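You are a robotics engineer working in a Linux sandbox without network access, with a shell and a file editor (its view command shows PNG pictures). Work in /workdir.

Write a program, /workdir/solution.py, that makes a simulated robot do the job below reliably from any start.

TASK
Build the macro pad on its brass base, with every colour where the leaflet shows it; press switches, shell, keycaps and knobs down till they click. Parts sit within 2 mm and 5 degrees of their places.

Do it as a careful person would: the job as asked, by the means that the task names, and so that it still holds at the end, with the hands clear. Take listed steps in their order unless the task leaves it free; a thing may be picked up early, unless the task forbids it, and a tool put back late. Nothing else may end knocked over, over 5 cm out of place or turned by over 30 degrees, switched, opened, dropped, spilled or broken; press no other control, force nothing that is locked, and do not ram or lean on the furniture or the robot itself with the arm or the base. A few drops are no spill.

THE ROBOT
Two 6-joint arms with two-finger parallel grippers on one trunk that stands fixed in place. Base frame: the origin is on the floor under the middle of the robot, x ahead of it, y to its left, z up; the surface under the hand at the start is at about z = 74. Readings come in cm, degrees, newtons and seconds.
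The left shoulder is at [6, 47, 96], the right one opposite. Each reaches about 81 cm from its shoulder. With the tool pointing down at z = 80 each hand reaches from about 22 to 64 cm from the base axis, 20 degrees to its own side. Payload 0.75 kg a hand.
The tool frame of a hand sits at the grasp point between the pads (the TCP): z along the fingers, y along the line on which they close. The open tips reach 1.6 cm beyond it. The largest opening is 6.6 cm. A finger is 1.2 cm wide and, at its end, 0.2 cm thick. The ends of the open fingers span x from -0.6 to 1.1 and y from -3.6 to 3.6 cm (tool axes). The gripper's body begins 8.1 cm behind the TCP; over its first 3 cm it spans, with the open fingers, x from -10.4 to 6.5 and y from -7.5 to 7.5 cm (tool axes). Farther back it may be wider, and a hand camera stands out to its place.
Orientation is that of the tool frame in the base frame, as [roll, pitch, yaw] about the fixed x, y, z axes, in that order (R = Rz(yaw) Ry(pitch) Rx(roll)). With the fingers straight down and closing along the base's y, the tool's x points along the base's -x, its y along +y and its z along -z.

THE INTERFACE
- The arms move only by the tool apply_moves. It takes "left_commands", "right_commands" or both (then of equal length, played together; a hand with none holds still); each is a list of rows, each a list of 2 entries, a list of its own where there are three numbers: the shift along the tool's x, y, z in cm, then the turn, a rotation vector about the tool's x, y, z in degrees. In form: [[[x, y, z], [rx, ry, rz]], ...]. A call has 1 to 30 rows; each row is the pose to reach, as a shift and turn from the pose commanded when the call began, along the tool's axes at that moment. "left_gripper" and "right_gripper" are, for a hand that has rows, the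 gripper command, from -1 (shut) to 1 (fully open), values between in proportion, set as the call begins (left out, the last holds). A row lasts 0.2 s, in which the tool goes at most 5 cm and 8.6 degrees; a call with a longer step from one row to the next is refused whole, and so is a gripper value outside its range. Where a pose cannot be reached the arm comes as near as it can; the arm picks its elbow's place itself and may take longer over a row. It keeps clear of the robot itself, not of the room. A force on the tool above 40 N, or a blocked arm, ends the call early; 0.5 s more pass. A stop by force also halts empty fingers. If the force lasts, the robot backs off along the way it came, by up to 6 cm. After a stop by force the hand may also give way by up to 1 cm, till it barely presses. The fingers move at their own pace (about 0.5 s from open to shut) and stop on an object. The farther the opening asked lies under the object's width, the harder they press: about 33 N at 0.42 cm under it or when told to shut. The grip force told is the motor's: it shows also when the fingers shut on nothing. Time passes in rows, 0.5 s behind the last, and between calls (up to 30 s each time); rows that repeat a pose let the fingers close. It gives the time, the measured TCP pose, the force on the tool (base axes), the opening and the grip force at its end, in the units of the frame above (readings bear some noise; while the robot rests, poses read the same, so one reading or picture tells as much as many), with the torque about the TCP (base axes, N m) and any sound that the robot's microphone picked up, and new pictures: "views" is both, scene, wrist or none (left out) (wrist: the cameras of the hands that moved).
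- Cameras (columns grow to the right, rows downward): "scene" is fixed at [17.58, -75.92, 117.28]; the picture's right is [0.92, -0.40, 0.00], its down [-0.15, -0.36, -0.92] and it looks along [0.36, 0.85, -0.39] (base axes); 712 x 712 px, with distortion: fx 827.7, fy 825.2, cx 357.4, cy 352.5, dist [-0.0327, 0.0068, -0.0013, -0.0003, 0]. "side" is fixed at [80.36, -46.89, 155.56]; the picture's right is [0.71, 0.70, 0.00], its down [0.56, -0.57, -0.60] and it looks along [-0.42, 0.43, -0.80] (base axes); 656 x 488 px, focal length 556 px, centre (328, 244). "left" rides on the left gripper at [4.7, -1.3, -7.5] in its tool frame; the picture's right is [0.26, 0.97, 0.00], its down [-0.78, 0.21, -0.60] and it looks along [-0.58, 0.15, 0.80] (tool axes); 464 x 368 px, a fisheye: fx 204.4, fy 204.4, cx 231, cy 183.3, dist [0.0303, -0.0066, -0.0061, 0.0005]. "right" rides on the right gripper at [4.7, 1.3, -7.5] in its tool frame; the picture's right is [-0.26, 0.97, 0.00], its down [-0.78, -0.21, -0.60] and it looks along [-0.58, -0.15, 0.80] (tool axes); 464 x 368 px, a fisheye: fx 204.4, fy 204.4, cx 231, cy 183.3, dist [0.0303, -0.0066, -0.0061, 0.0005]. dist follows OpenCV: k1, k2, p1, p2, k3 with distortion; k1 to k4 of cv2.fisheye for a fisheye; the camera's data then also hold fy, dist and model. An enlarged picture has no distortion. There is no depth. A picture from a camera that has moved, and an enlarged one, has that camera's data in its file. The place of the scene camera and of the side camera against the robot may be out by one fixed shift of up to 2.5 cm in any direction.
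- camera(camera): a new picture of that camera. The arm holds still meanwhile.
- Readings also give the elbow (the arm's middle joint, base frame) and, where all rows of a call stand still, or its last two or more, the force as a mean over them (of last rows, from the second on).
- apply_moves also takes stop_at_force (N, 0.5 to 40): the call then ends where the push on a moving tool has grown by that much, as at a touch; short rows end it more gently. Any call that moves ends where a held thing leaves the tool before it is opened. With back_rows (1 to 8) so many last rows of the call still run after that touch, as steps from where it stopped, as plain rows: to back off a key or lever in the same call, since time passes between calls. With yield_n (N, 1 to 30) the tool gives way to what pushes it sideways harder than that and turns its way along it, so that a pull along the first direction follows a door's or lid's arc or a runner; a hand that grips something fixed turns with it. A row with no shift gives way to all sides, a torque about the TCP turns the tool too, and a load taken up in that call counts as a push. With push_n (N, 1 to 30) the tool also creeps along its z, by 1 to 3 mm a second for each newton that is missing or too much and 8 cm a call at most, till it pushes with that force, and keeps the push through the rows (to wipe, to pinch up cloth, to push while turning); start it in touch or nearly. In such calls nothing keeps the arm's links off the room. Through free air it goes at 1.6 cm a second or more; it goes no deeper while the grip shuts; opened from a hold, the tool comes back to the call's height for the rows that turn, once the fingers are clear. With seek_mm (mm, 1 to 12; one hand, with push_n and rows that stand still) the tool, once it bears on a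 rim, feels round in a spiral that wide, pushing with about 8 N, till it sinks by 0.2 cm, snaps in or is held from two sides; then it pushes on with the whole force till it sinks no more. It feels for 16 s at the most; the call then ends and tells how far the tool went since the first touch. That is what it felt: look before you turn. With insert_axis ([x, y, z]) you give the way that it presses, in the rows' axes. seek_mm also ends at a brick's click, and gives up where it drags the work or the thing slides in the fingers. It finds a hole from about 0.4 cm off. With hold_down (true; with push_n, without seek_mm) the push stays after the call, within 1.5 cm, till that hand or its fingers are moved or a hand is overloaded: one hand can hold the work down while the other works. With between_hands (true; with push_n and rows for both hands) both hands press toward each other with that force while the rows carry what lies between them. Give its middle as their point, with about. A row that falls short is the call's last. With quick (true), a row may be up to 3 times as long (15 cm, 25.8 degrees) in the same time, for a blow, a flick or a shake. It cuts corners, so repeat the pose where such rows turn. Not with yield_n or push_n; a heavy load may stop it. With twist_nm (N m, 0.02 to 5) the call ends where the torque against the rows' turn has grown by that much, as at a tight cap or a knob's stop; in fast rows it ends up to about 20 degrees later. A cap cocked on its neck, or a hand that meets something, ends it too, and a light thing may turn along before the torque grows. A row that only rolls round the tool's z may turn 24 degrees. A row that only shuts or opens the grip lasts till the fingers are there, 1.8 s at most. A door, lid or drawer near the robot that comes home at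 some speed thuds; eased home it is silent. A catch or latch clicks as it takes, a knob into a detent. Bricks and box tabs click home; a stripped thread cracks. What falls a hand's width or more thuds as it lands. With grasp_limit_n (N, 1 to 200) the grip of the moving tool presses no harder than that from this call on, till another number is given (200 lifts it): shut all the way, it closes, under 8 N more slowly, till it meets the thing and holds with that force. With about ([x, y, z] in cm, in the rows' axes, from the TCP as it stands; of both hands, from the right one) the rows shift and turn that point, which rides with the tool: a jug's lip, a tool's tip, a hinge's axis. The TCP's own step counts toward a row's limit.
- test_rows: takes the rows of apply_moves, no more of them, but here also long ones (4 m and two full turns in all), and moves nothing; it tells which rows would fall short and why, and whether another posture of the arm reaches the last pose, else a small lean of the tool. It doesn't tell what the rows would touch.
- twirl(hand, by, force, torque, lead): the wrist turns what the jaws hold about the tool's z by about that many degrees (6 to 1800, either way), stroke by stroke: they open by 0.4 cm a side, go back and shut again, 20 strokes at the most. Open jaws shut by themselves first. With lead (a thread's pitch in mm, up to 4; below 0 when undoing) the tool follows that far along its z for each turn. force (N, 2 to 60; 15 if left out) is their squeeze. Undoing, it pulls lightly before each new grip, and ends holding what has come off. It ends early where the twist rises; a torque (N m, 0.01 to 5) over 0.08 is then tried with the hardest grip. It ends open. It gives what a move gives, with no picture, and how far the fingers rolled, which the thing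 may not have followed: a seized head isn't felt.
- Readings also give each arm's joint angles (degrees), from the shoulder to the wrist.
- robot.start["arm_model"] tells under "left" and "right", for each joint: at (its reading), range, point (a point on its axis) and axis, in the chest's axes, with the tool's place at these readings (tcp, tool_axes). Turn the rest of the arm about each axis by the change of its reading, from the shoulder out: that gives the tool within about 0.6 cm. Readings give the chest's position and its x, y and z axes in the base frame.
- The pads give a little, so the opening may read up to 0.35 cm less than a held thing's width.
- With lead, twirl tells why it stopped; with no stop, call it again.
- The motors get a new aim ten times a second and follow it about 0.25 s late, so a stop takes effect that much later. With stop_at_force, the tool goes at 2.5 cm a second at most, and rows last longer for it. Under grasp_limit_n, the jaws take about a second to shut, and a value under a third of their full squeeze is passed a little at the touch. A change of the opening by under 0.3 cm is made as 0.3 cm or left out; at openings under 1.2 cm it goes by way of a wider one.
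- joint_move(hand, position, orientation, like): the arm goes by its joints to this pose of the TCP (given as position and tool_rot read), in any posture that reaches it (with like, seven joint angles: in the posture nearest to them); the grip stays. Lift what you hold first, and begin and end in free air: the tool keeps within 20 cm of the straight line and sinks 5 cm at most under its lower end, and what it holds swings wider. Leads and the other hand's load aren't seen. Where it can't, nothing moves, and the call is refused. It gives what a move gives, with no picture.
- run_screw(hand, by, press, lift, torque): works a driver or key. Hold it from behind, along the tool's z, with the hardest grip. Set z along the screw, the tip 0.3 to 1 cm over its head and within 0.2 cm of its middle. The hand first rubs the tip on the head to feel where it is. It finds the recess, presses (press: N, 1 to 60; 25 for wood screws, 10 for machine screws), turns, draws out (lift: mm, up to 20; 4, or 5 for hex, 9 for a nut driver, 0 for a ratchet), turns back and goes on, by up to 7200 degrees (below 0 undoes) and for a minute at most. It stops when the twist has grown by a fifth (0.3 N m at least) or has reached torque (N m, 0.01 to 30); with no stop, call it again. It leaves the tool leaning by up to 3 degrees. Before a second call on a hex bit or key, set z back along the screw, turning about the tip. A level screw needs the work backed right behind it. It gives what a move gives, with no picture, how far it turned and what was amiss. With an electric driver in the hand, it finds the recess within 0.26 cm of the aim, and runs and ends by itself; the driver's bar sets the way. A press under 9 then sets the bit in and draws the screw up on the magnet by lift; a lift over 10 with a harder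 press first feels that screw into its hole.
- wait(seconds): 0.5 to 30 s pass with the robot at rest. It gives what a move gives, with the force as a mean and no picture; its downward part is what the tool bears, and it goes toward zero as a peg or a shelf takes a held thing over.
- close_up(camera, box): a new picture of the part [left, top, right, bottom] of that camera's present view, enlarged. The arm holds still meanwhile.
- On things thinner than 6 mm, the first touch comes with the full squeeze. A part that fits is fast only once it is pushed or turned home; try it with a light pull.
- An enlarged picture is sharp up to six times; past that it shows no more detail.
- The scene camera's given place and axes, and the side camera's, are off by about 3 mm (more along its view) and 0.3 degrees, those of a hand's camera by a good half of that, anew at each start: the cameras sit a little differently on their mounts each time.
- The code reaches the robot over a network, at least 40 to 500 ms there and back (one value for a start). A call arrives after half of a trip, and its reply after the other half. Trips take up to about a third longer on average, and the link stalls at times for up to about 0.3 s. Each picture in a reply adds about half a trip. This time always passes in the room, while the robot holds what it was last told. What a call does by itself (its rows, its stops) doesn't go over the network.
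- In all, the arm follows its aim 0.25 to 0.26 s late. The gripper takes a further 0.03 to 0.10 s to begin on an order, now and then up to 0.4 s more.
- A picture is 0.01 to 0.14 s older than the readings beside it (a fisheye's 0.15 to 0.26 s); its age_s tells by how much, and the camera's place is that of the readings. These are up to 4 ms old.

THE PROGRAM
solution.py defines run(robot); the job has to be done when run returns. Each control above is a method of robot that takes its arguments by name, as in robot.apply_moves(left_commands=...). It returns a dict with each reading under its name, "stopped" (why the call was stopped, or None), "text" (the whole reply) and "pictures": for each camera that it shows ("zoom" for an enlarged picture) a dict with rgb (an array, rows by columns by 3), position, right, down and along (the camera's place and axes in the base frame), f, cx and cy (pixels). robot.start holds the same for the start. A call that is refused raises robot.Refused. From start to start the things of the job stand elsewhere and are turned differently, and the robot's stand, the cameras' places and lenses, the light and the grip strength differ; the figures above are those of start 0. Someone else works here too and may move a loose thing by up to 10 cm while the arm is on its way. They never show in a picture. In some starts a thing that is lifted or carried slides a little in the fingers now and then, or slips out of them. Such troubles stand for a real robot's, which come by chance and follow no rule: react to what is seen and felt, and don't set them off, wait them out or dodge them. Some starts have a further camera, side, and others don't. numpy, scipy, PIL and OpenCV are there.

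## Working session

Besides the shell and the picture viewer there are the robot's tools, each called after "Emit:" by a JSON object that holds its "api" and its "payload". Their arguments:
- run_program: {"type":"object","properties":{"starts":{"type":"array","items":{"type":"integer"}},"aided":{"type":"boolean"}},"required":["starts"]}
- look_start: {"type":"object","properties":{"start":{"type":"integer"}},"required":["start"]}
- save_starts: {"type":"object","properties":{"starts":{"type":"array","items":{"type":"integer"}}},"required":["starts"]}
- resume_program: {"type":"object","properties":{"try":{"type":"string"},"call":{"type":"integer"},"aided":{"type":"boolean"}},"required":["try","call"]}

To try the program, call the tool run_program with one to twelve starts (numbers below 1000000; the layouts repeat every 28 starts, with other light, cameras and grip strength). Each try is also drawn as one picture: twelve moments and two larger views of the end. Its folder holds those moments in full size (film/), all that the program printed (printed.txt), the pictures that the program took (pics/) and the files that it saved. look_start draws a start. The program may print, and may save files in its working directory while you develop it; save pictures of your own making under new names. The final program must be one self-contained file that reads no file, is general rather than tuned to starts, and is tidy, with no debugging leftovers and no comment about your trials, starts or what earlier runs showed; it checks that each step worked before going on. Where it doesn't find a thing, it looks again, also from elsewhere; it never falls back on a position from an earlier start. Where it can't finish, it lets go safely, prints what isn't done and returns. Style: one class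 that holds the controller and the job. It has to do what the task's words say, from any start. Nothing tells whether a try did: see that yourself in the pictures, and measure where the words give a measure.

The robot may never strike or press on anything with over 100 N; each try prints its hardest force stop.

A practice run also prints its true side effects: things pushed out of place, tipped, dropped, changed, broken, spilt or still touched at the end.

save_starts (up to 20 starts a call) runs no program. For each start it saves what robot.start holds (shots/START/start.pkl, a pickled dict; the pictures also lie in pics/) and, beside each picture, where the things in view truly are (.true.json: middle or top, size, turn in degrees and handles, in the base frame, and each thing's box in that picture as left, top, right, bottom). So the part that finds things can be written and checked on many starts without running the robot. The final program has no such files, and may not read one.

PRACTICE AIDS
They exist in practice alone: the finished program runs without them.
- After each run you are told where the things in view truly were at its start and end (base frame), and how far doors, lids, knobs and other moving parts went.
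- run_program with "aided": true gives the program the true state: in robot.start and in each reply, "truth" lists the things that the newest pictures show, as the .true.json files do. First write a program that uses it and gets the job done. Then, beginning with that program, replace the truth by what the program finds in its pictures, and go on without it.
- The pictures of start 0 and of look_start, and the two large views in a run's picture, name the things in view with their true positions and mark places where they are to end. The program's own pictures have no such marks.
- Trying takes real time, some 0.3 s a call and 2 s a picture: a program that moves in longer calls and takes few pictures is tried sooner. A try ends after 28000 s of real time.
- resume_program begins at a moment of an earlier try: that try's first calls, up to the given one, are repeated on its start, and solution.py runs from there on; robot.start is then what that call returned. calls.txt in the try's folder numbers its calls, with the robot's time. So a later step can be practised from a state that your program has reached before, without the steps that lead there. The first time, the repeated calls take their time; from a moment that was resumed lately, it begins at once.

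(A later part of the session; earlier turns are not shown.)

```bash
cd /workdir && ls && wc -l src/*.py
```

```text
__pycache__
build.sh
dev
last.sh
lg.sh
mont.py
pics
runs
shots
solution.py
src
src_033b
src_034
start0
tmp
vv.sh
   10 src/00_head.py
  184 src/10_geometry.py
  138 src/20_parts.py
  273 src/30_vision.py
   71 src/35_arm.py
  875 src/40_builder.py
    2 src/50_run.py
 1553 total
```

```bash
cd /workdir && cat src/00_head.py src/10_geometry.py src/20_parts.py
```

```text
"""Builds the macro pad on its brass base."""
from types import SimpleNamespace

import cv2
import numpy as np
from scipy.spatial import ConvexHull
from scipy.spatial.transform import Rotation

PIXEL_CENTRE = 0.5

# ---------------------------------------------------------------- frames

def frame(p=(0, 0, 0), turn=(0, 0, 0)):
    """Rigid transform from a place (cm) and a rotation vector (degrees)."""
    T = np.eye(4)
    T[:3, :3] = Rotation.from_rotvec(turn, degrees=True).as_matrix()
    T[:3, 3] = p
    return T


def inv(T):
    out = np.eye(4)
    out[:3, :3] = T[:3, :3].T
    out[:3, 3] = -T[:3, :3].T @ T[:3, 3]
    return out


def apply(T, points):
    return np.asarray(points, float) @ T[:3, :3].T + T[:3, 3]


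def turn_of(T):
    return Rotation.from_matrix(T[:3, :3]).as_rotvec(degrees=True)


def yaw_of(T):
    return np.degrees(np.arctan2(T[1, 0], T[0, 0]))


def tilt_of(T):
    return np.degrees(np.arccos(np.clip(T[2, 2], -1, 1)))


def wrap(angle):
    return (angle + 180) % 360 - 180


def shifted(T, by):
    return frame(by) @ T


def levelled(T, z):
    return frame((*T[:2, 3], z), (0, 0, yaw_of(T)))


def apart(a, b):
    """Distance between two places, seen from above."""
    return np.hypot(a[0] - b[0], a[1] - b[1])


def unit(v):
    return v / (np.linalg.norm(v, axis=-1, keepdims=True) + 1e-12)


# ---------------------------------------------------------------- shapes
# A shape is a set of convex solids, which hide what lies behind them, and of
# points along its edges. An edge point is a row of: place, direction, the
# normals of the two faces that meet there, 1 for a crease or 0 for an edge
# that shows in outline only, and the length of edge that the point stands for.

def shape(*pieces):
    return SimpleNamespace(edges=np.vstack([np.zeros((0, 14))] + [p.edges for p in pieces]),
                           solids=[s for p in pieces for s in p.solids])


def edge_points(a, b, n1, n2, crease, step):
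    length = np.linalg.norm(b - a)
    if length < 1e-4:
        return np.zeros((0, 14))
    n = max(1, int(np.ceil(length / step - 0.013)))
    places = a + np.outer((np.arange(n) + 0.5) / n, b - a)
    return np.hstack([places, np.tile(np.r_[(b - a) / length, n1, n2, crease, length / n], (n, 1))])


def solid(points):
    points = np.asarray(points, float)
    planes = np.unique(np.round(ConvexHull(points).equations, 4), axis=0)
    middle = (points.min(0) + points.max(0)) / 2
    hull = SimpleNamespace(planes=planes, middle=middle, radius=np.linalg.norm(points - middle, axis=1).max())
    return SimpleNamespace(edges=np.zeros((0, 14)), solids=[hull])


def block(xs, ys, zs):
    return solid([(x, y, z) for x in xs for y in ys for z in zs])


def outline(z, hx, hy, r, at=(0, 0)):
    """Corners of a rounded rectangle; with r = hx = hy it is a circle."""
    angles = np.radians(np.linspace(0, 90, 7))
    quarters = [np.c_[sx * (hx - r) + r * np.cos(angles + k * np.pi / 2),
                      sy * (hy - r) + r * np.sin(angles + k * np.pi / 2)]
                for k, (sx, sy) in enumerate([(1, 1), (-1, 1), (-1, -1), (1, -1)])]
    flat = np.vstack(quarters) + at
    return np.c_[flat, np.full(len(flat), z)]


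def body(rings, creases, sharp=0, step=0.1, hides=True):
    """Convex body through anticlockwise rings of corners, from the lowest ring to the highest."""
    rings = np.array(rings, float)
    rings = rings[:, np.linalg.norm(np.roll(rings, -1, 1) - rings, axis=2).max(0) > 1e-4]
    ahead = np.roll(rings, -1, 1)
    sides = unit(np.cross(ahead[1:] - rings[:-1], rings[1:] - ahead[:-1]))
    cap = np.tile([0, 0, 1.0], (1, rings.shape[1], 1))
    faces = np.concatenate([-cap, sides, cap])
    rows = []
    for k, crease in enumerate(creases):
        for i in range(rings.shape[1]):
            rows.append(edge_points(rings[k, i], ahead[k, i], faces[k, i], faces[k + 1, i], crease, step))
            if k:
                rows.append(edge_points(rings[k - 1, i], rings[k, i], faces[k, i - 1], faces[k, i], sharp, step))
    return SimpleNamespace(edges=np.vstack(rows), solids=solid(rings.reshape(-1, 3)).solids if hides else [])


def loft(levels, at=(0, 0), step=0.1, hides=True):
    """Convex body through level outlines, each (z, half x, half y, corner radius, crease)."""
    return body([outline(*level[:4], at) for level in levels], [level[4] for level in levels], 0, step, hides)


def slab(z0, z1, hx, hy, r, at=(0, 0), step=0.1, foot=1, hides=True):
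    return loft([(z0, hx, hy, r, foot), (z1, hx, hy, r, 1)], at, step, hides)


def drawn(corners, step=0.1):
    """Closed line on a face that looks up: the rim of a hole or a printed mark."""
    corners, up = np.asarray(corners, float), np.array([0, 0, 1.0])
    rows = [edge_points(a, b, up, up, 1, step) for a, b in zip(corners, np.roll(corners, -1, 0))]
    return SimpleNamespace(edges=np.vstack(rows), solids=[])


def moved(form, T):
    edges = form.edges.copy()
    edges[:, :3] = apply(T, edges[:, :3])
    for k in (3, 6, 9):
        edges[:, k:k + 3] = edges[:, k:k + 3] @ T[:3, :3].T
    return SimpleNamespace(edges=edges, solids=[
        SimpleNamespace(planes=s.planes @ inv(T), middle=apply(T, s.middle), radius=s.radius) for s in form.solids])


def grown(form, by):
    """The solids of a shape, each made larger all round."""
    return SimpleNamespace(edges=form.edges, solids=[
        SimpleNamespace(planes=s.planes - (0, 0, 0, by), middle=s.middle, radius=s.radius + 2 * by) for s in form.solids])


def hidden(form, eye, points):
    """Which points the solids of a shape hide from an eye, all in the shape's frame."""
    out = np.zeros(len(points), bool)
    rays = points - eye
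    length = np.linalg.norm(rays, axis=1)
    rays = rays / length[:, None]
    for s in form.solids:
        reach = s.middle - eye
        near = np.flatnonzero(~out & (reach @ reach - (rays @ reach) ** 2 < s.radius ** 2))
        if len(near):
            slope = rays[near] @ s.planes[:, :3].T
            cross = -(s.planes[:, :3] @ eye + s.planes[:, 3] + 0.006) / np.where(np.abs(slope) < 1e-9, 1e-9, slope)
            enter = np.where(slope < 0, cross, 0).max(1)
            leave = np.minimum(np.where(slope >= 0, cross, np.inf).min(1), length[near])
            out[near[enter < leave]] = True
    return out


def clearance(form, points):
    """About how far the nearest of the points lies outside the solids of a shape."""
    return min((points @ s.planes[:, :3].T + s.planes[:, 3]).max(1).min() for s in form.solids)


def doubt_of(shift, turn):
    """Covariance of a pose that may be off by about these amounts (cm, degrees) along and about its own axes."""
    return np.diag(np.r_[np.broadcast_to(shift, 3), np.broadcast_to(turn, 3)] ** 2.0)


def lever(T):
    """How a small shift and turn of a frame that stands at T show in the frame around it."""
    out = np.zeros((6, 6))
    out[:3, :3] = out[3:, 3:] = T[:3, :3]
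    out[:3, 3:] = np.radians(np.cross(np.eye(3), T[:3, 3])) @ T[:3, :3]
    return out


def change_of(T):
    return np.r_[T[:3, 3], turn_of(T)]


# ---------------------------------------------------------------- the hand and the parts

def finger_shape(opening):
    """Both fingers in the tool frame: two wedges, and blocks for their knuckles."""
    pieces = []
    for side in (1, -1):
        rings = []
        for z, x0, x1, y0, y1 in ((-3.48, -1.92, 1.84, 0.5, 2.41), (1.52, -0.11, 0.88, 0.007, 0.195)):
            ya, yb = sorted([side * (opening / 2 + y0), side * (opening / 2 + y1)])
            rings.append([(x0, ya, z), (x1, ya, z), (x1, yb, z), (x0, yb, z)])
        pieces.append(body(rings, [0, 1], sharp=1))
        knuckle = ((0.6, -3.2), (2.0, -3.2), (3.2, -4.9), (3.3, -6.3), (2.3, -7.3), (0.6, -7.3))
        pieces.append(solid([(x, side * (opening / 2 + y), z) for x, z in knuckle for y in (0.48, 2.7)]))
        pieces.append(block((-3.2, 2.0), (side * (opening / 2 + 0.48), side * (opening / 2 + 2.7)), (-8, -3.4)))
    return shape(*pieces, block((-10.4, 2.0), (-7.5, 7.5), (-11, -7.9)))



# A part's own frame has z up from its underside. On the pad, x runs from the keys to the knobs.
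PITCH = 1.905
SLOTS = [-6.4 + PITCH * k for k in range(5)]
SHAFTS = [3.9, 6.7]
PINS = [(-8.0, -1.2), (8.0, -1.2)]
FINE = 0.05


def ring(z, r, at=(0, 0), step=0.1):
    return drawn(outline(z, r, r, r, at), step)


def post(levels, at=(0, 0), step=0.1):
    """Round body through levels of (z, radius, crease)."""
    return loft([(z, r, r, r, crease) for z, r, crease in levels], at, step)


def fourfold(z, corners):
    """Printed mark made of a quarter's corners, repeated round the middle."""
    turns = [(1, 0), (0, 1), (-1, 0), (0, -1)]
    return drawn([(c * x - s * y, s * x + c * y, z) for c, s in turns for x, y in corners], FINE)


def base_shape():
    posts = [(x, y) for x in (-8, 8) for y in (-1.2, 1.2)] + [(0, -1.4), (0, 1.4)]
    return shape(loft([(0.16, 9.1, 2.6, 0.45, 1), (1.04, 9.1, 2.6, 0.45, 0), (1.09, 9.05, 2.55, 0.4, 1)]),
                 *[post([(1.09, 0.41, 1), (1.5, 0.41, 1)], at) for at in posts],
                 *[post([(1.5, 0.19, 0), (1.97, 0.19, 0), (2.3, 0.04, 0)], at) for at in PINS])


def board_shape():
    return shape(slab(0, 0.16, 8.6, 2.1, 0.3, foot=0),
                 *[ring(0.16, r, at) for at in PINS for r in (0.22, 0.373)],
                 *[ring(0.16, 0.22, (x, 0)) for x in SLOTS],
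                 *[slab(0.16, 0.76, 0.58, 0.58, 0.02, (x, 0)) for x in SHAFTS],
                 *[post([(0.76, 0.305, 0), (2.17, 0.305, 0), (2.35, 0.2, 1)], (x, 0)) for x in SHAFTS])


def plate_shape():
    return shape(slab(0.35, 0.5, 8.6, 2.1, 0.3, foot=0), block((-8.5, 8.5), (-2, 2), (0.02, 0.35)),
                 *[ring(0.5, 0.22, at) for at in PINS],
                 *[drawn(outline(0.5, 0.71, 0.71, 0.01, (x, 0))) for x in SLOTS + SHAFTS])


def shell_shape():
    return shape(slab(0, 1.6, 9.1, 2.6, 0.45), drawn(outline(1.6, 4.81, 1.02, 0.02, (SLOTS[2], 0))),
                 *[ring(1.6, 0.44, (x, 0)) for x in SHAFTS])


def switch_shape():
    return shape(loft([(0, 0.6, 0.6, 0.05, 1), (0.15, 0.69, 0.69, 0.05, 0), (0.5, 0.69, 0.69, 0.05, 0)], step=FINE),
                 slab(0.5, 0.607, 0.78, 0.78, 0.02, step=FINE),
                 loft([(0.607, 0.695, 0.695, 0.09, 1), (1.12, 0.641, 0.641, 0.09, 1), (1.18, 0.58, 0.58, 0.06, 0)],
                      step=FINE),
                 slab(1.18, 1.52, 0.2, 0.062, 0.01, step=FINE, foot=0),
                 slab(1.18, 1.52, 0.062, 0.2, 0.01, step=FINE, foot=0),
                 drawn(outline(1.18, 0.34, 0.34, 0.01), FINE))


def keycap_shape(colour):
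    top = 1.175
    mark = {"red": ring(top, 0.35, step=FINE),
            "yellow": fourfold(top, [(0.46, 0), (0.11, 0.11)]),
            "green": fourfold(top, [(0.41, -0.1), (0.41, 0.1), (0.1, 0.1)]),
            "blue": fourfold(top, [(0.41, 0)]),
            "grey": fourfold(top, [(0.295, 0.295)])}[colour]
    return shape(loft([(0, 0.904, 0.904, 0.08, 1), (0.522, 0.884, 0.884, 0.09, 0), (1.1, 0.755, 0.755, 0.21, 0),
                       (top, 0.653, 0.653, 0.17, 0)], step=FINE), mark)


def knob_shape():
    return post([(0, 0.942, 1), (1.4, 0.942, 1), (1.49, 0.851, 1)], step=FINE)


def tray_shape(hx, hy, rails):
    """A floor with a rim round it and rails on it, each rail given by its spans in x and y."""
    rims = [((s * hx, s * (hx - 0.3)), (-hy, hy)) for s in (1, -1)] + [((-hx, hx), (s * hy, s * (hy - 0.3))) for s in (1, -1)]
    return shape(slab(0, 1.4, hx, hy, 0.6, step=0.3, hides=False), block((-hx, hx), (-hy, hy), (0, 0.4)),
                 *[block(*rim, (0, 1.4)) for rim in rims], *[block(*rail, (0, 1.2)) for rail in rails])


# Each colour as the logarithms of red and blue over green, and of its brightness over the table's.
TONES = {"teal": (-0.83, 0.01, -0.3), "orange": (0.53, -0.59, 0), "purple": (0.37, 0.68, -0.2), "pink": (0.43, 0.21, 0),
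         "white": (0, 0, 0.05), "red": (0.68, 0, 0), "yellow": (0.09, -0.79, 0.1), "green": (-0.53, -0.35, -0.2),
         "blue": (-0.24, 0.46, 0), "grey": (0, 0.03, -0.2), "gold": (0.13, -0.42, -0.1), "silver": (0, 0, -0.1),
         "brass": (0.24, -0.77, -0.15), "cream": (0.03, -0.03, 0.15), "black": (0, 0, -0.9)}

# half: half its length and width; corner: their radius; face: height of the outline that shows from above;
# rest: how high above the table it usually lies; period: the turn after which it looks the same;
# good: the least score that a fit of its shape must have; tips: height of the fingertips that hold it;
# squeeze: their force; seat: its height on the base; entry: how far above that it starts to mate;
# free: how near to its seat it must slide unforced; button: where a fingertip presses it till it clicks.
KINDS = {name: dict(zip("half corner face rest period good tips squeeze seat entry free button".split(), row))
         for name, *row in [
    ("base", (9.1, 2.6), 0.45, 1.0, 0.0, 360, 0.5, 0.5, 200, 0.0, 0.0, 0.0, None),
    ("case tray", (11.75, 12.75), 0.6, 1.2, 0.0, 180, 0.55, 0.75, 200, 0.0, 0.0, 0.0, None),
    ("key tray", (11.75, 8.75), 0.6, 1.2, 0.0, 180, 0.55, 0.75, 200, 0.0, 0.0, 0.0, None),
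    ("board", (8.6, 2.1), 0.3, 0.2, 1.2, 360, 0.55, -0.3, 200, 1.5, 0.9, 0.25, None),
    ("plate", (8.6, 2.1), 0.3, 0.5, 1.2, 360, 0.6, 0.05, 200, 1.66, 2.2, 0.2, None),
    ("switch", (0.78, 0.78), 0.1, 0.7, 1.2, 90, 0.3, 0.38, 15, 1.66, 0.8, 0.3, (0, 0, 1.52)),
    ("shell", (9.1, 2.6), 0.45, 1.5, 1.2, 360, 0.6, 0.65, 200, 1.1, 2.8, 0.6, (0, -1.8, 1.6)),
    ("keycap", (0.9, 0.9), 0.1, 0.5, 0.4, 90, 0.5, 0.22, 20, 2.76, 0.7, 0.4, (0, 0, 1.17)),
    ("knob", (0.95, 0.95), 0.95, 1.0, 0.4, 0, 0.42, 0.55, 200, 2.88, 1.0, 0.65, (0, 0, 1.5))]}


def things_of_the_job():
    """The base, the two trays, and then the parts in the leaflet's order, each at its place along the base."""
    switches = zip(("teal", "orange", "purple", "pink", "white"), SLOTS)
    keycaps = zip(("red", "yellow", "green", "blue", "grey"), SLOTS)
    rows = [("brass", "base", base_shape(), 0),
            ("black", "case tray", tray_shape(11.75, 12.75, [((x - 0.3, x + 0.3), (-11.8, 11.8)) for x in (-5, 5)]), 0),
            ("black", "key tray", tray_shape(11.75, 8.75, [((-9.9, 9.9), (4.4, 5.6))]), 0),
            ("green", "board", board_shape(), 0), ("silver", "plate", plate_shape(), 0),
            *[(colour, "switch", switch_shape(), x) for colour, x in switches], ("cream", "shell", shell_shape(), 0),
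            *[(colour, "keycap", keycap_shape(colour), x) for colour, x in keycaps],
            *[(colour, "knob", knob_shape(), x) for colour, x in zip(("gold", "silver"), SHAFTS)]]
    return [SimpleNamespace(name=f"{colour} {kind}", colour=colour, kind=kind, form=form, pose=None, known=False,
                            small=KINDS[kind]["half"][0] < 2, top=form.edges[:, 2].max(), home=None, clicked=False,
                            place=frame((x, 0, KINDS[kind]["seat"])), **KINDS[kind])
            for colour, kind, form, x in rows]
```

```bash
cd /workdir && cat src/30_vision.py src/35_arm.py
```

```text
# ---------------------------------------------------------------- pictures

def view_of(picture):
    """A picture with its camera's place and the colour slopes that edges are sought in."""
    T = np.eye(4)
    T[:3, :3] = Rotation.from_matrix(np.array([picture[k] for k in ("right", "down", "along")]).T).as_matrix()
    T[:3, 3] = picture["position"]
    rgb = np.ascontiguousarray(picture["rgb"], np.uint8)
    return SimpleNamespace(rgb=rgb, T=T, f=np.array([picture["f"], picture.get("fy", picture["f"])], float),
                           c=np.array([picture["cx"], picture["cy"]], float) - PIXEL_CENTRE,
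                           model=picture.get("model"), dist=picture.get("dist"), slopes=None)


def halved(view):
    rows, columns = (n // 2 for n in view.rgb.shape[:2])
    rgb = cv2.resize(view.rgb[:2 * rows, :2 * columns], (columns, rows), interpolation=cv2.INTER_AREA)
    return SimpleNamespace(**{**vars(view), "rgb": rgb, "f": view.f / 2, "c": (view.c - 0.5) / 2, "slopes": None})


def project(view, points):
    """Pixels of points given in the camera's own frame."""
    x, y, z = np.moveaxis(points, -1, 0)
    if view.model == "fisheye":
        rho = np.hypot(x, y) + 1e-9
        theta = np.arctan2(rho, z)
        scale = np.minimum(theta, 1.4)
        scale = theta * (1 + sum(k * scale ** (2 * i + 2) for i, k in enumerate(view.dist))) / rho
        x, y = x * scale, y * scale
    else:
        z = np.maximum(z, 1e-3)
        x, y = x / z, y / z
        if view.model == "radial":
            k1, k2, p1, p2, k3 = view.dist
            r = np.minimum(x * x + y * y, 1.0)
            s = 1 + k1 * r + k2 * r ** 2 + k3 * r ** 3
            x, y = x * s + 2 * p1 * x * y + p2 * (r + 2 * x * x), y * s + p1 * (r + 2 * y * y) + 2 * p2 * x * y
    return np.stack([x, y], -1) * view.f + view.c


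def in_picture(view, pixels, margin=4):
    rows, columns = view.rgb.shape[:2]
    inside = (pixels > margin).all(-1) & (pixels < np.array([columns, rows]) - 1 - margin).all(-1)
    if view.model == "fisheye":
        inside &= np.linalg.norm(pixels - view.c, axis=-1) < columns * 0.475
    return inside


def sample(image, pixels):
    pixels = pixels.astype(np.float32)
    return cv2.remap(image, pixels[..., 0], pixels[..., 1], cv2.INTER_LINEAR, borderMode=cv2.BORDER_REPLICATE)


def slopes_of(view):
    if view.slopes is None:
        light = cv2.GaussianBlur(view.rgb.astype(np.float32), (0, 0), 0.9)
        level = np.sqrt(light + 6)
        grey = level.mean(2, keepdims=True)
        level = grey + 1.6 * (level - grey)
        view.slopes = [cv2.Sobel(level, cv2.CV_32F, *d, ksize=3) / 8 for d in ((1, 0), (0, 1))]
    return view.slopes


def seen_edges(view, form, pose, others, gap=4.0):
    """Edge points of a shape that a view should show, about `gap` pixels apart.

    Gives their rows in form.edges, pixels, picture normals, how they move along
    these normals as the shape shifts and turns (cm, degrees), and their weights.
    """
    to_camera = inv(view.T) @ pose
    eye = inv(to_camera)[:3, 3]
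    e = form.edges
    look = unit(eye - e[:, :3])
    a, b = (look * e[:, 6:9]).sum(1), (look * e[:, 9:12]).sum(1)
    rows = np.flatnonzero((a * b < 0) | ((e[:, 12] > 0) & (np.minimum(a, b) > 0.05)))
    rows = rows[in_picture(view, project(view, apply(to_camera, e[rows, :3])))]
    places = e[rows, :3]
    pixels = project(view, apply(to_camera, places))
    shift = np.stack([project(view, apply(to_camera, places + 0.01 * d)) - pixels for d in np.eye(3)], -1) / 0.01
    along = np.einsum("nij,nj->ni", shift, e[rows, 3:6])
    length = np.linalg.norm(along, axis=1) * e[rows, 13]
    keep = np.diff(np.floor(np.cumsum(np.r_[0, length]) / gap)) > 0
    keep[keep] = ~hidden(form, eye, places[keep])
    for other, other_pose in others:
        T = inv(other_pose) @ pose
        keep[keep] = ~hidden(other, apply(T, eye), apply(T, places[keep]))
    normal = unit(along[keep])[:, ::-1] * [1, -1]
    move = np.einsum("ni,nij->nj", normal, shift[keep])
    move = np.hstack([move, np.radians(np.cross(places[keep], move))])
    return SimpleNamespace(rows=rows[keep], pixels=pixels[keep], normal=normal, move=move,
                           weight=np.clip(length[keep] / gap, 1, 2))


def edge_peaks(view, points, reach, most=6):
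    """The likeliest picture edges across each point: their offsets in pixels and strengths (0 to 1)."""
    offsets = np.arange(-reach - 1, reach + 2)
    along = points.normal[:, ::-1] * [-1, 1]
    line = points.pixels[:, None] + offsets[None, :, None] * points.normal[:, None]
    gx, gy = (sum(sample(g, line + k * along[:, None]) for k in (-1.5, 0, 1.5)) / 3 for g in slopes_of(view))
    nx, ny = points.normal[:, 0, None, None], points.normal[:, 1, None, None]
    across = np.sqrt(((gx * nx + gy * ny) ** 2).mean(2))
    askew = ((gx * ny - gy * nx) ** 2).mean(2)[:, 1:-1]
    left, mid, right = across[:, :-2], across[:, 1:-1], across[:, 2:]
    strength = (0.75 * mid ** 2 / (mid ** 2 + 0.13 ** 2) + 0.25 * mid / (mid + 0.6)) \
        * np.exp(-askew / (mid ** 2 + 1e-6) / 0.25) * ((mid > left) & (mid >= right))
    strength *= in_picture(view, line[:, 1:-1], 1)
    place = offsets[1:-1] + np.clip(0.5 * (right - left) / (2 * mid - left - right + 1e-9), -0.5, 0.5)
    best = np.argsort(-strength, 1)[:, :most]
    return np.take_along_axis(place, best, 1), np.take_along_axis(strength, best, 1)


def best_shift(move, weight, place, strength, root, rng):
    """Small change of pose that lays most edge points on picture edges, by narrowing random search.

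    The change is root @ u, with u expected to be about normal.
    """
    gain = move @ root
    spread = np.sqrt((gain ** 2).sum(1))
    reach = int(np.abs(place).max()) + 2
    grid = np.arange(-reach, reach + 0.25, 0.5, dtype=np.float32)
    gaps = (grid[None, None] - place[:, :, None].astype(np.float32)) ** 2
    first = np.arange(len(move)) * len(grid)
    pool = np.zeros((1, gain.shape[1]))
    blur = max(1.0, float(np.median(spread)) * 0.35)
    size = 1.2
    for level in range(9):
        table = (strength[:, :, None].astype(np.float32) * np.exp(gaps / (-2 * blur ** 2))).max(1)
        table[:, [0, -1]] = 0
        table = (table - table.mean(1, keepdims=True) * 0.5) * weight[:, None]
        count = 1500 if level == 0 else 500
        noise = rng.normal(size=(count, gain.shape[1]))
        if level:
            stiff = np.eye(gain.shape[1]) / size ** 2 + gain.T @ gain / (len(gain) * blur ** 2) * 3
            noise = noise @ np.linalg.cholesky(np.linalg.inv(stiff)).T
        tries = np.vstack([pool, pool[rng.integers(len(pool), size=count)] + noise * (1 if level else size)])
        cell = np.clip(((tries @ gain.T + reach) * 2 + 0.5).astype(np.int32), 0, len(grid) - 1)
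        score = table.ravel()[cell + first].sum(1) / weight.sum() - 0.004 * (tries ** 2).sum(1)
        pool = tries[np.argsort(-score)[:max(4, 40 - 6 * level)]]
        blur, size = max(1.0, blur * 0.7), size * 0.85
    return root @ pool[0]


def fit(views, form, pose, doubt, others=(), seed=0):
    """Pose of a shape that best lays its edges on those in the views.

    `doubt` is the covariance of the first guess, as a shift and turn in the shape's
    own frame. Gives the pose, its covariance, the share of the edge points that
    found an edge (`score`), and how many more did than would by chance (`evidence`).
    """
    rng, guess = np.random.default_rng(seed), pose
    root = np.linalg.cholesky(doubt)
    belief = np.linalg.inv(doubt)
    for narrow in (1.0, 0.3, 0.1, 0.0, 0.0):
        seen = [(v, seen_edges(v, form, pose, others)) for v in views]
        seen = [(v, s) for v, s in seen if len(s.rows)]
        if sum(len(s.rows) for _, s in seen) < 12:
            return SimpleNamespace(pose=guess, doubt=doubt, score=0.0, evidence=0.0)
        spreads = [narrow * np.median(np.linalg.norm(s.move @ root, axis=1)) for _, s in seen]
        if 0 < narrow < 1 and max(spreads) < 1.5:
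            continue
        for k, (view, points) in enumerate(seen):
            while spreads[k] > 20 and len(points.rows) > 30:
                view, spreads[k] = halved(view), spreads[k] / 2
                points = seen_edges(view, form, pose, others)
            seen[k] = view, points
        seen = [(v, s) for v, s in seen if len(s.rows)]
        move = np.vstack([s.move for _, s in seen])
        weight = np.concatenate([s.weight for _, s in seen])
        back = inv(pose) @ guess
        mean = np.r_[back[:3, 3], turn_of(back)]
        reach = int(np.clip(3 * max(spreads) + 4, 4, 64))
        peaks = [edge_peaks(v, s, reach, 9 if reach > 20 else 4) for v, s in seen]
        place, strength = (np.vstack(p) for p in zip(*peaks))
        change = np.zeros(6)
        if narrow:
            few = slice(None, None, 1 + len(move) // 300)
            change = best_shift(move[few], weight[few], place[few], strength[few], root * narrow, rng)
        for blur in (1.5, 1.2, 1.0, 0.8, 0.8, 0.8):
            miss = place - (move @ change)[:, None]
            like = strength * np.exp(-0.5 * (miss / blur) ** 2)
            share = like / (like.sum(1, keepdims=True) + 0.15)
            pull = share.sum(1) * weight * min(1.0, 60 / weight.sum()) / 0.7 ** 2
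            aim = (share * place).sum(1) / (share.sum(1) + 1e-9)
            info = belief + (move.T * pull) @ move
            change = np.linalg.solve(info, belief @ mean + move.T @ (pull * aim))
        pose = pose @ frame(change[:3], change[3:])
    found = (strength * np.exp(-0.5 * ((place - (move @ change)[:, None]) / 1.2) ** 2)).max(1)
    return SimpleNamespace(pose=pose, doubt=np.linalg.inv(info), score=found @ weight / weight.sum(),
                           evidence=(found - 0.25) @ weight)


def tone_of(rgb):
    light = np.log(rgb.astype(np.float32) + 12)
    return np.stack([light[..., 0] - light[..., 1], light[..., 2] - light[..., 1], light.max(-1)], -1)


def likeness(tone, colour):
    """How nearly tones, measured against the table's, match a colour (0 to 1)."""
    want = np.array(TONES[colour])
    hue = ((tone[..., :2] - want[:2]) ** 2).sum(-1) / (0.13 + 0.25 * np.hypot(*want[:2])) ** 2
    return np.exp(-0.5 * (hue + ((tone[..., 2] - want[2]) / 0.45) ** 2))


def shown(view, points, others):
    """Pixels of points in the room, and which of them the view shows."""
    pixels = project(view, apply(inv(view.T), points))
    seen = in_picture(view, pixels, 2)
    for form, pose in others:
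        seen[seen] = ~hidden(form, apply(inv(pose), view.T[:3, 3]), apply(inv(pose), points[seen]))
    return pixels, seen


def level_grid(middle, reach, cell):
    steps = np.arange(-int(reach / cell), int(reach / cell) + 1) * cell
    return np.stack(np.meshgrid(steps, steps, [0]), -1)[:, :, 0] + middle


def table_tone(view, middle, others):
    """Tone of the bare table round a point: most of what lies there is grey, and the table is the lighter part."""
    pixels, seen = shown(view, level_grid(middle, 22, 0.5), others)
    tone = tone_of(sample(view.rgb, pixels)[seen])
    return np.r_[np.median(tone[:, :2], 0), np.percentile(tone[:, 2], 75)]


def sightings(view, thing, middle, white, others, most=4):
    """Scores and level poses of the likeliest places of a thing round a point of the table, by outline and colour."""
    size = np.hypot(*thing.half)
    cell = np.clip(size / 35, 0.13, 0.35)
    grid = level_grid(middle + (0, 0, thing.rest + thing.face), 18 + size, cell)
    pixels, seen = shown(view, grid, others)
    plan = sample(cv2.GaussianBlur(view.rgb.astype(np.float32), (0, 0), 0.3 + 2 * cell), pixels)
    seen = cv2.erode(seen.astype(np.float32), np.ones((5, 5)))
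    gx, gy = (cv2.Sobel(np.sqrt(plan + 6), cv2.CV_32F, *d, ksize=3) / 8 for d in ((1, 0), (0, 1)))
    power = (gx ** 2 + gy ** 2).mean(2) + 0.25 ** 2
    layers = [seen * layer for layer in ((gx ** 2 - gy ** 2).mean(2) / power, (2 * gx * gy).mean(2) / power,
                                         likeness(tone_of(plan) - white, thing.colour))]
    rim = drawn(outline(0, *thing.half, thing.corner), cell / 2).edges
    reach = int(size / cell) + 3
    best, yaws = np.zeros(seen.shape), np.zeros(seen.shape)
    for yaw in np.arange(0, min(max(thing.period, 1), 180), np.degrees(2 * cell / size)):
        turn = frame(turn=(0, 0, yaw))
        cells = np.round(apply(turn, rim[:, :3])[:, :2] / cell).astype(np.int32) + reach
        twice = 2 * (np.arctan2(rim[:, 4], rim[:, 3]) + np.radians(yaw + 90))
        masks = np.zeros((3, 2 * reach + 1, 2 * reach + 1), np.float32)
        np.add.at(masks[0], (cells[:, 1], cells[:, 0]), np.cos(twice) / len(rim))
        np.add.at(masks[1], (cells[:, 1], cells[:, 0]), np.sin(twice) / len(rim))
        cv2.fillConvexPoly(masks[2], cv2.convexHull(cells), 1)
        masks[2] /= masks[2].sum()
        across, aslant, colour = (cv2.filter2D(layer.astype(np.float32), -1, mask, borderType=cv2.BORDER_CONSTANT)
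                                  for layer, mask in zip(layers, masks))
        score = cv2.GaussianBlur(across + aslant, (0, 0), 0.7) * colour
        yaws[score > best] = yaw
        best = np.maximum(best, score)
    found = []
    while len(found) < most and best.max() > max([0.1] + [score / 2.5 for score, _ in found]):
        k = np.unravel_index(best.argmax(), best.shape)
        found.append((best[k], frame(grid[k] - (0, 0, thing.face), (0, 0, yaws[k]))))
        best[np.linalg.norm(grid - grid[k], axis=2) < 1.5 * min(thing.half)] = 0
    return found


def colour_seen(views, thing, pose, white, others, colours):
    """Which of some colours a thing has, judged where it doesn't glare."""
    pixels = []
    for view in views:
        mask = np.zeros(view.rgb.shape[:2], np.uint8)
        rim = seen_edges(view, thing.form, pose, others).pixels
        if len(rim) > 2:
            cv2.fillConvexPoly(mask, cv2.convexHull(rim.astype(np.int32)), 1)
            pixels.append(view.rgb[cv2.erode(mask, np.ones((7, 7))) > 0])
    pixels = np.vstack(pixels)
    weight = np.where(pixels.max(1) < 235, 1, 0.05)
    hue = (weight @ tone_of(pixels) / (weight.sum() + 1e-9) - white)[:2]
    return min(colours, key=lambda colour: np.linalg.norm(hue - 0.8 * np.array(TONES[colour][:2])))
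# ---------------------------------------------------------------- arms

JOINTS = [0, 1, 3, 4, 5, 6]
DOWN = frame(turn=(180, 0, 0))


def tool_of(reading, hand):
    T = frame(reading[hand + "_position"])
    T[:3, :3] = Rotation.from_euler("xyz", reading[hand + "_tool_rot"], degrees=True).as_matrix()
    return T


def upright(p, yaw):
    """Tool pointing down at p, with its x axis (the camera's side) at that yaw."""
    return frame(p, (0, 0, yaw)) @ DOWN


def chain_of(start, hand):
    model = start["arm_model"][hand]
    chest = np.array(start["chest position"])
    tool = frame(chest + model["tcp"])
    tool[:3, :3] = Rotation.from_matrix(np.array(model["tool_axes"]).T).as_matrix()
    at, limits, points, axes = (np.array(model[key], float)[JOINTS] for key in ("at", "range", "point", "axis"))
    axes = unit(axes)
    return SimpleNamespace(at=at, limits=limits, points=points + chest, axes=axes, tool=tool,
                           skews=np.cross(np.eye(3), axes[:, None]))


def forward(chain, joints):
    """Tool pose, and how it shifts (cm) and turns (degrees) for a degree of each joint."""
    T, axes, points = np.eye(4), [], []
    for axis, point, skew, angle in zip(chain.axes, chain.points, chain.skews, np.radians(joints - chain.at)):
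        axes.append(T[:3, :3] @ axis)
        points.append(apply(T, point))
        link = np.eye(4)
        link[:3, :3] += np.sin(angle) * skew + (1 - np.cos(angle)) * skew @ skew
        link[:3, 3] = point - link[:3, :3] @ point
        T = T @ link
    T = T @ chain.tool
    return T, np.hstack([np.radians(np.cross(axes, T[:3, 3] - points)), axes]).T


def gap(T, goal):
    """Shift and turn from one pose to another, in the base's axes."""
    return np.r_[goal[:3, 3] - T[:3, 3], turn_of(goal @ inv(T))]


def backward(chain, goal, joints):
    """Joint angles near the given ones that reach a pose, or None."""
    for _ in range(25):
        T, rates = forward(chain, joints)
        miss = gap(T, goal)
        if np.abs(miss).max() < 1e-4:
            return joints
        step = np.linalg.solve(rates.T @ rates + 1e-7 * np.eye(6), rates.T @ miss)
        joints = joints + step * min(1.0, 20 / np.abs(step).max())
    return None


def between(T, goal, share):
    way = gap(T, goal) * share
    out = frame(turn=way[3:]) @ T
    out[:3, 3] = T[:3, 3] + way[:3]
    return out


def steps_for(T, goal, length, angle):
    way = gap(T, goal)
    return int(np.ceil(max(np.linalg.norm(way[:3]) / length, np.linalg.norm(way[3:]) / angle, 0.5)))
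```

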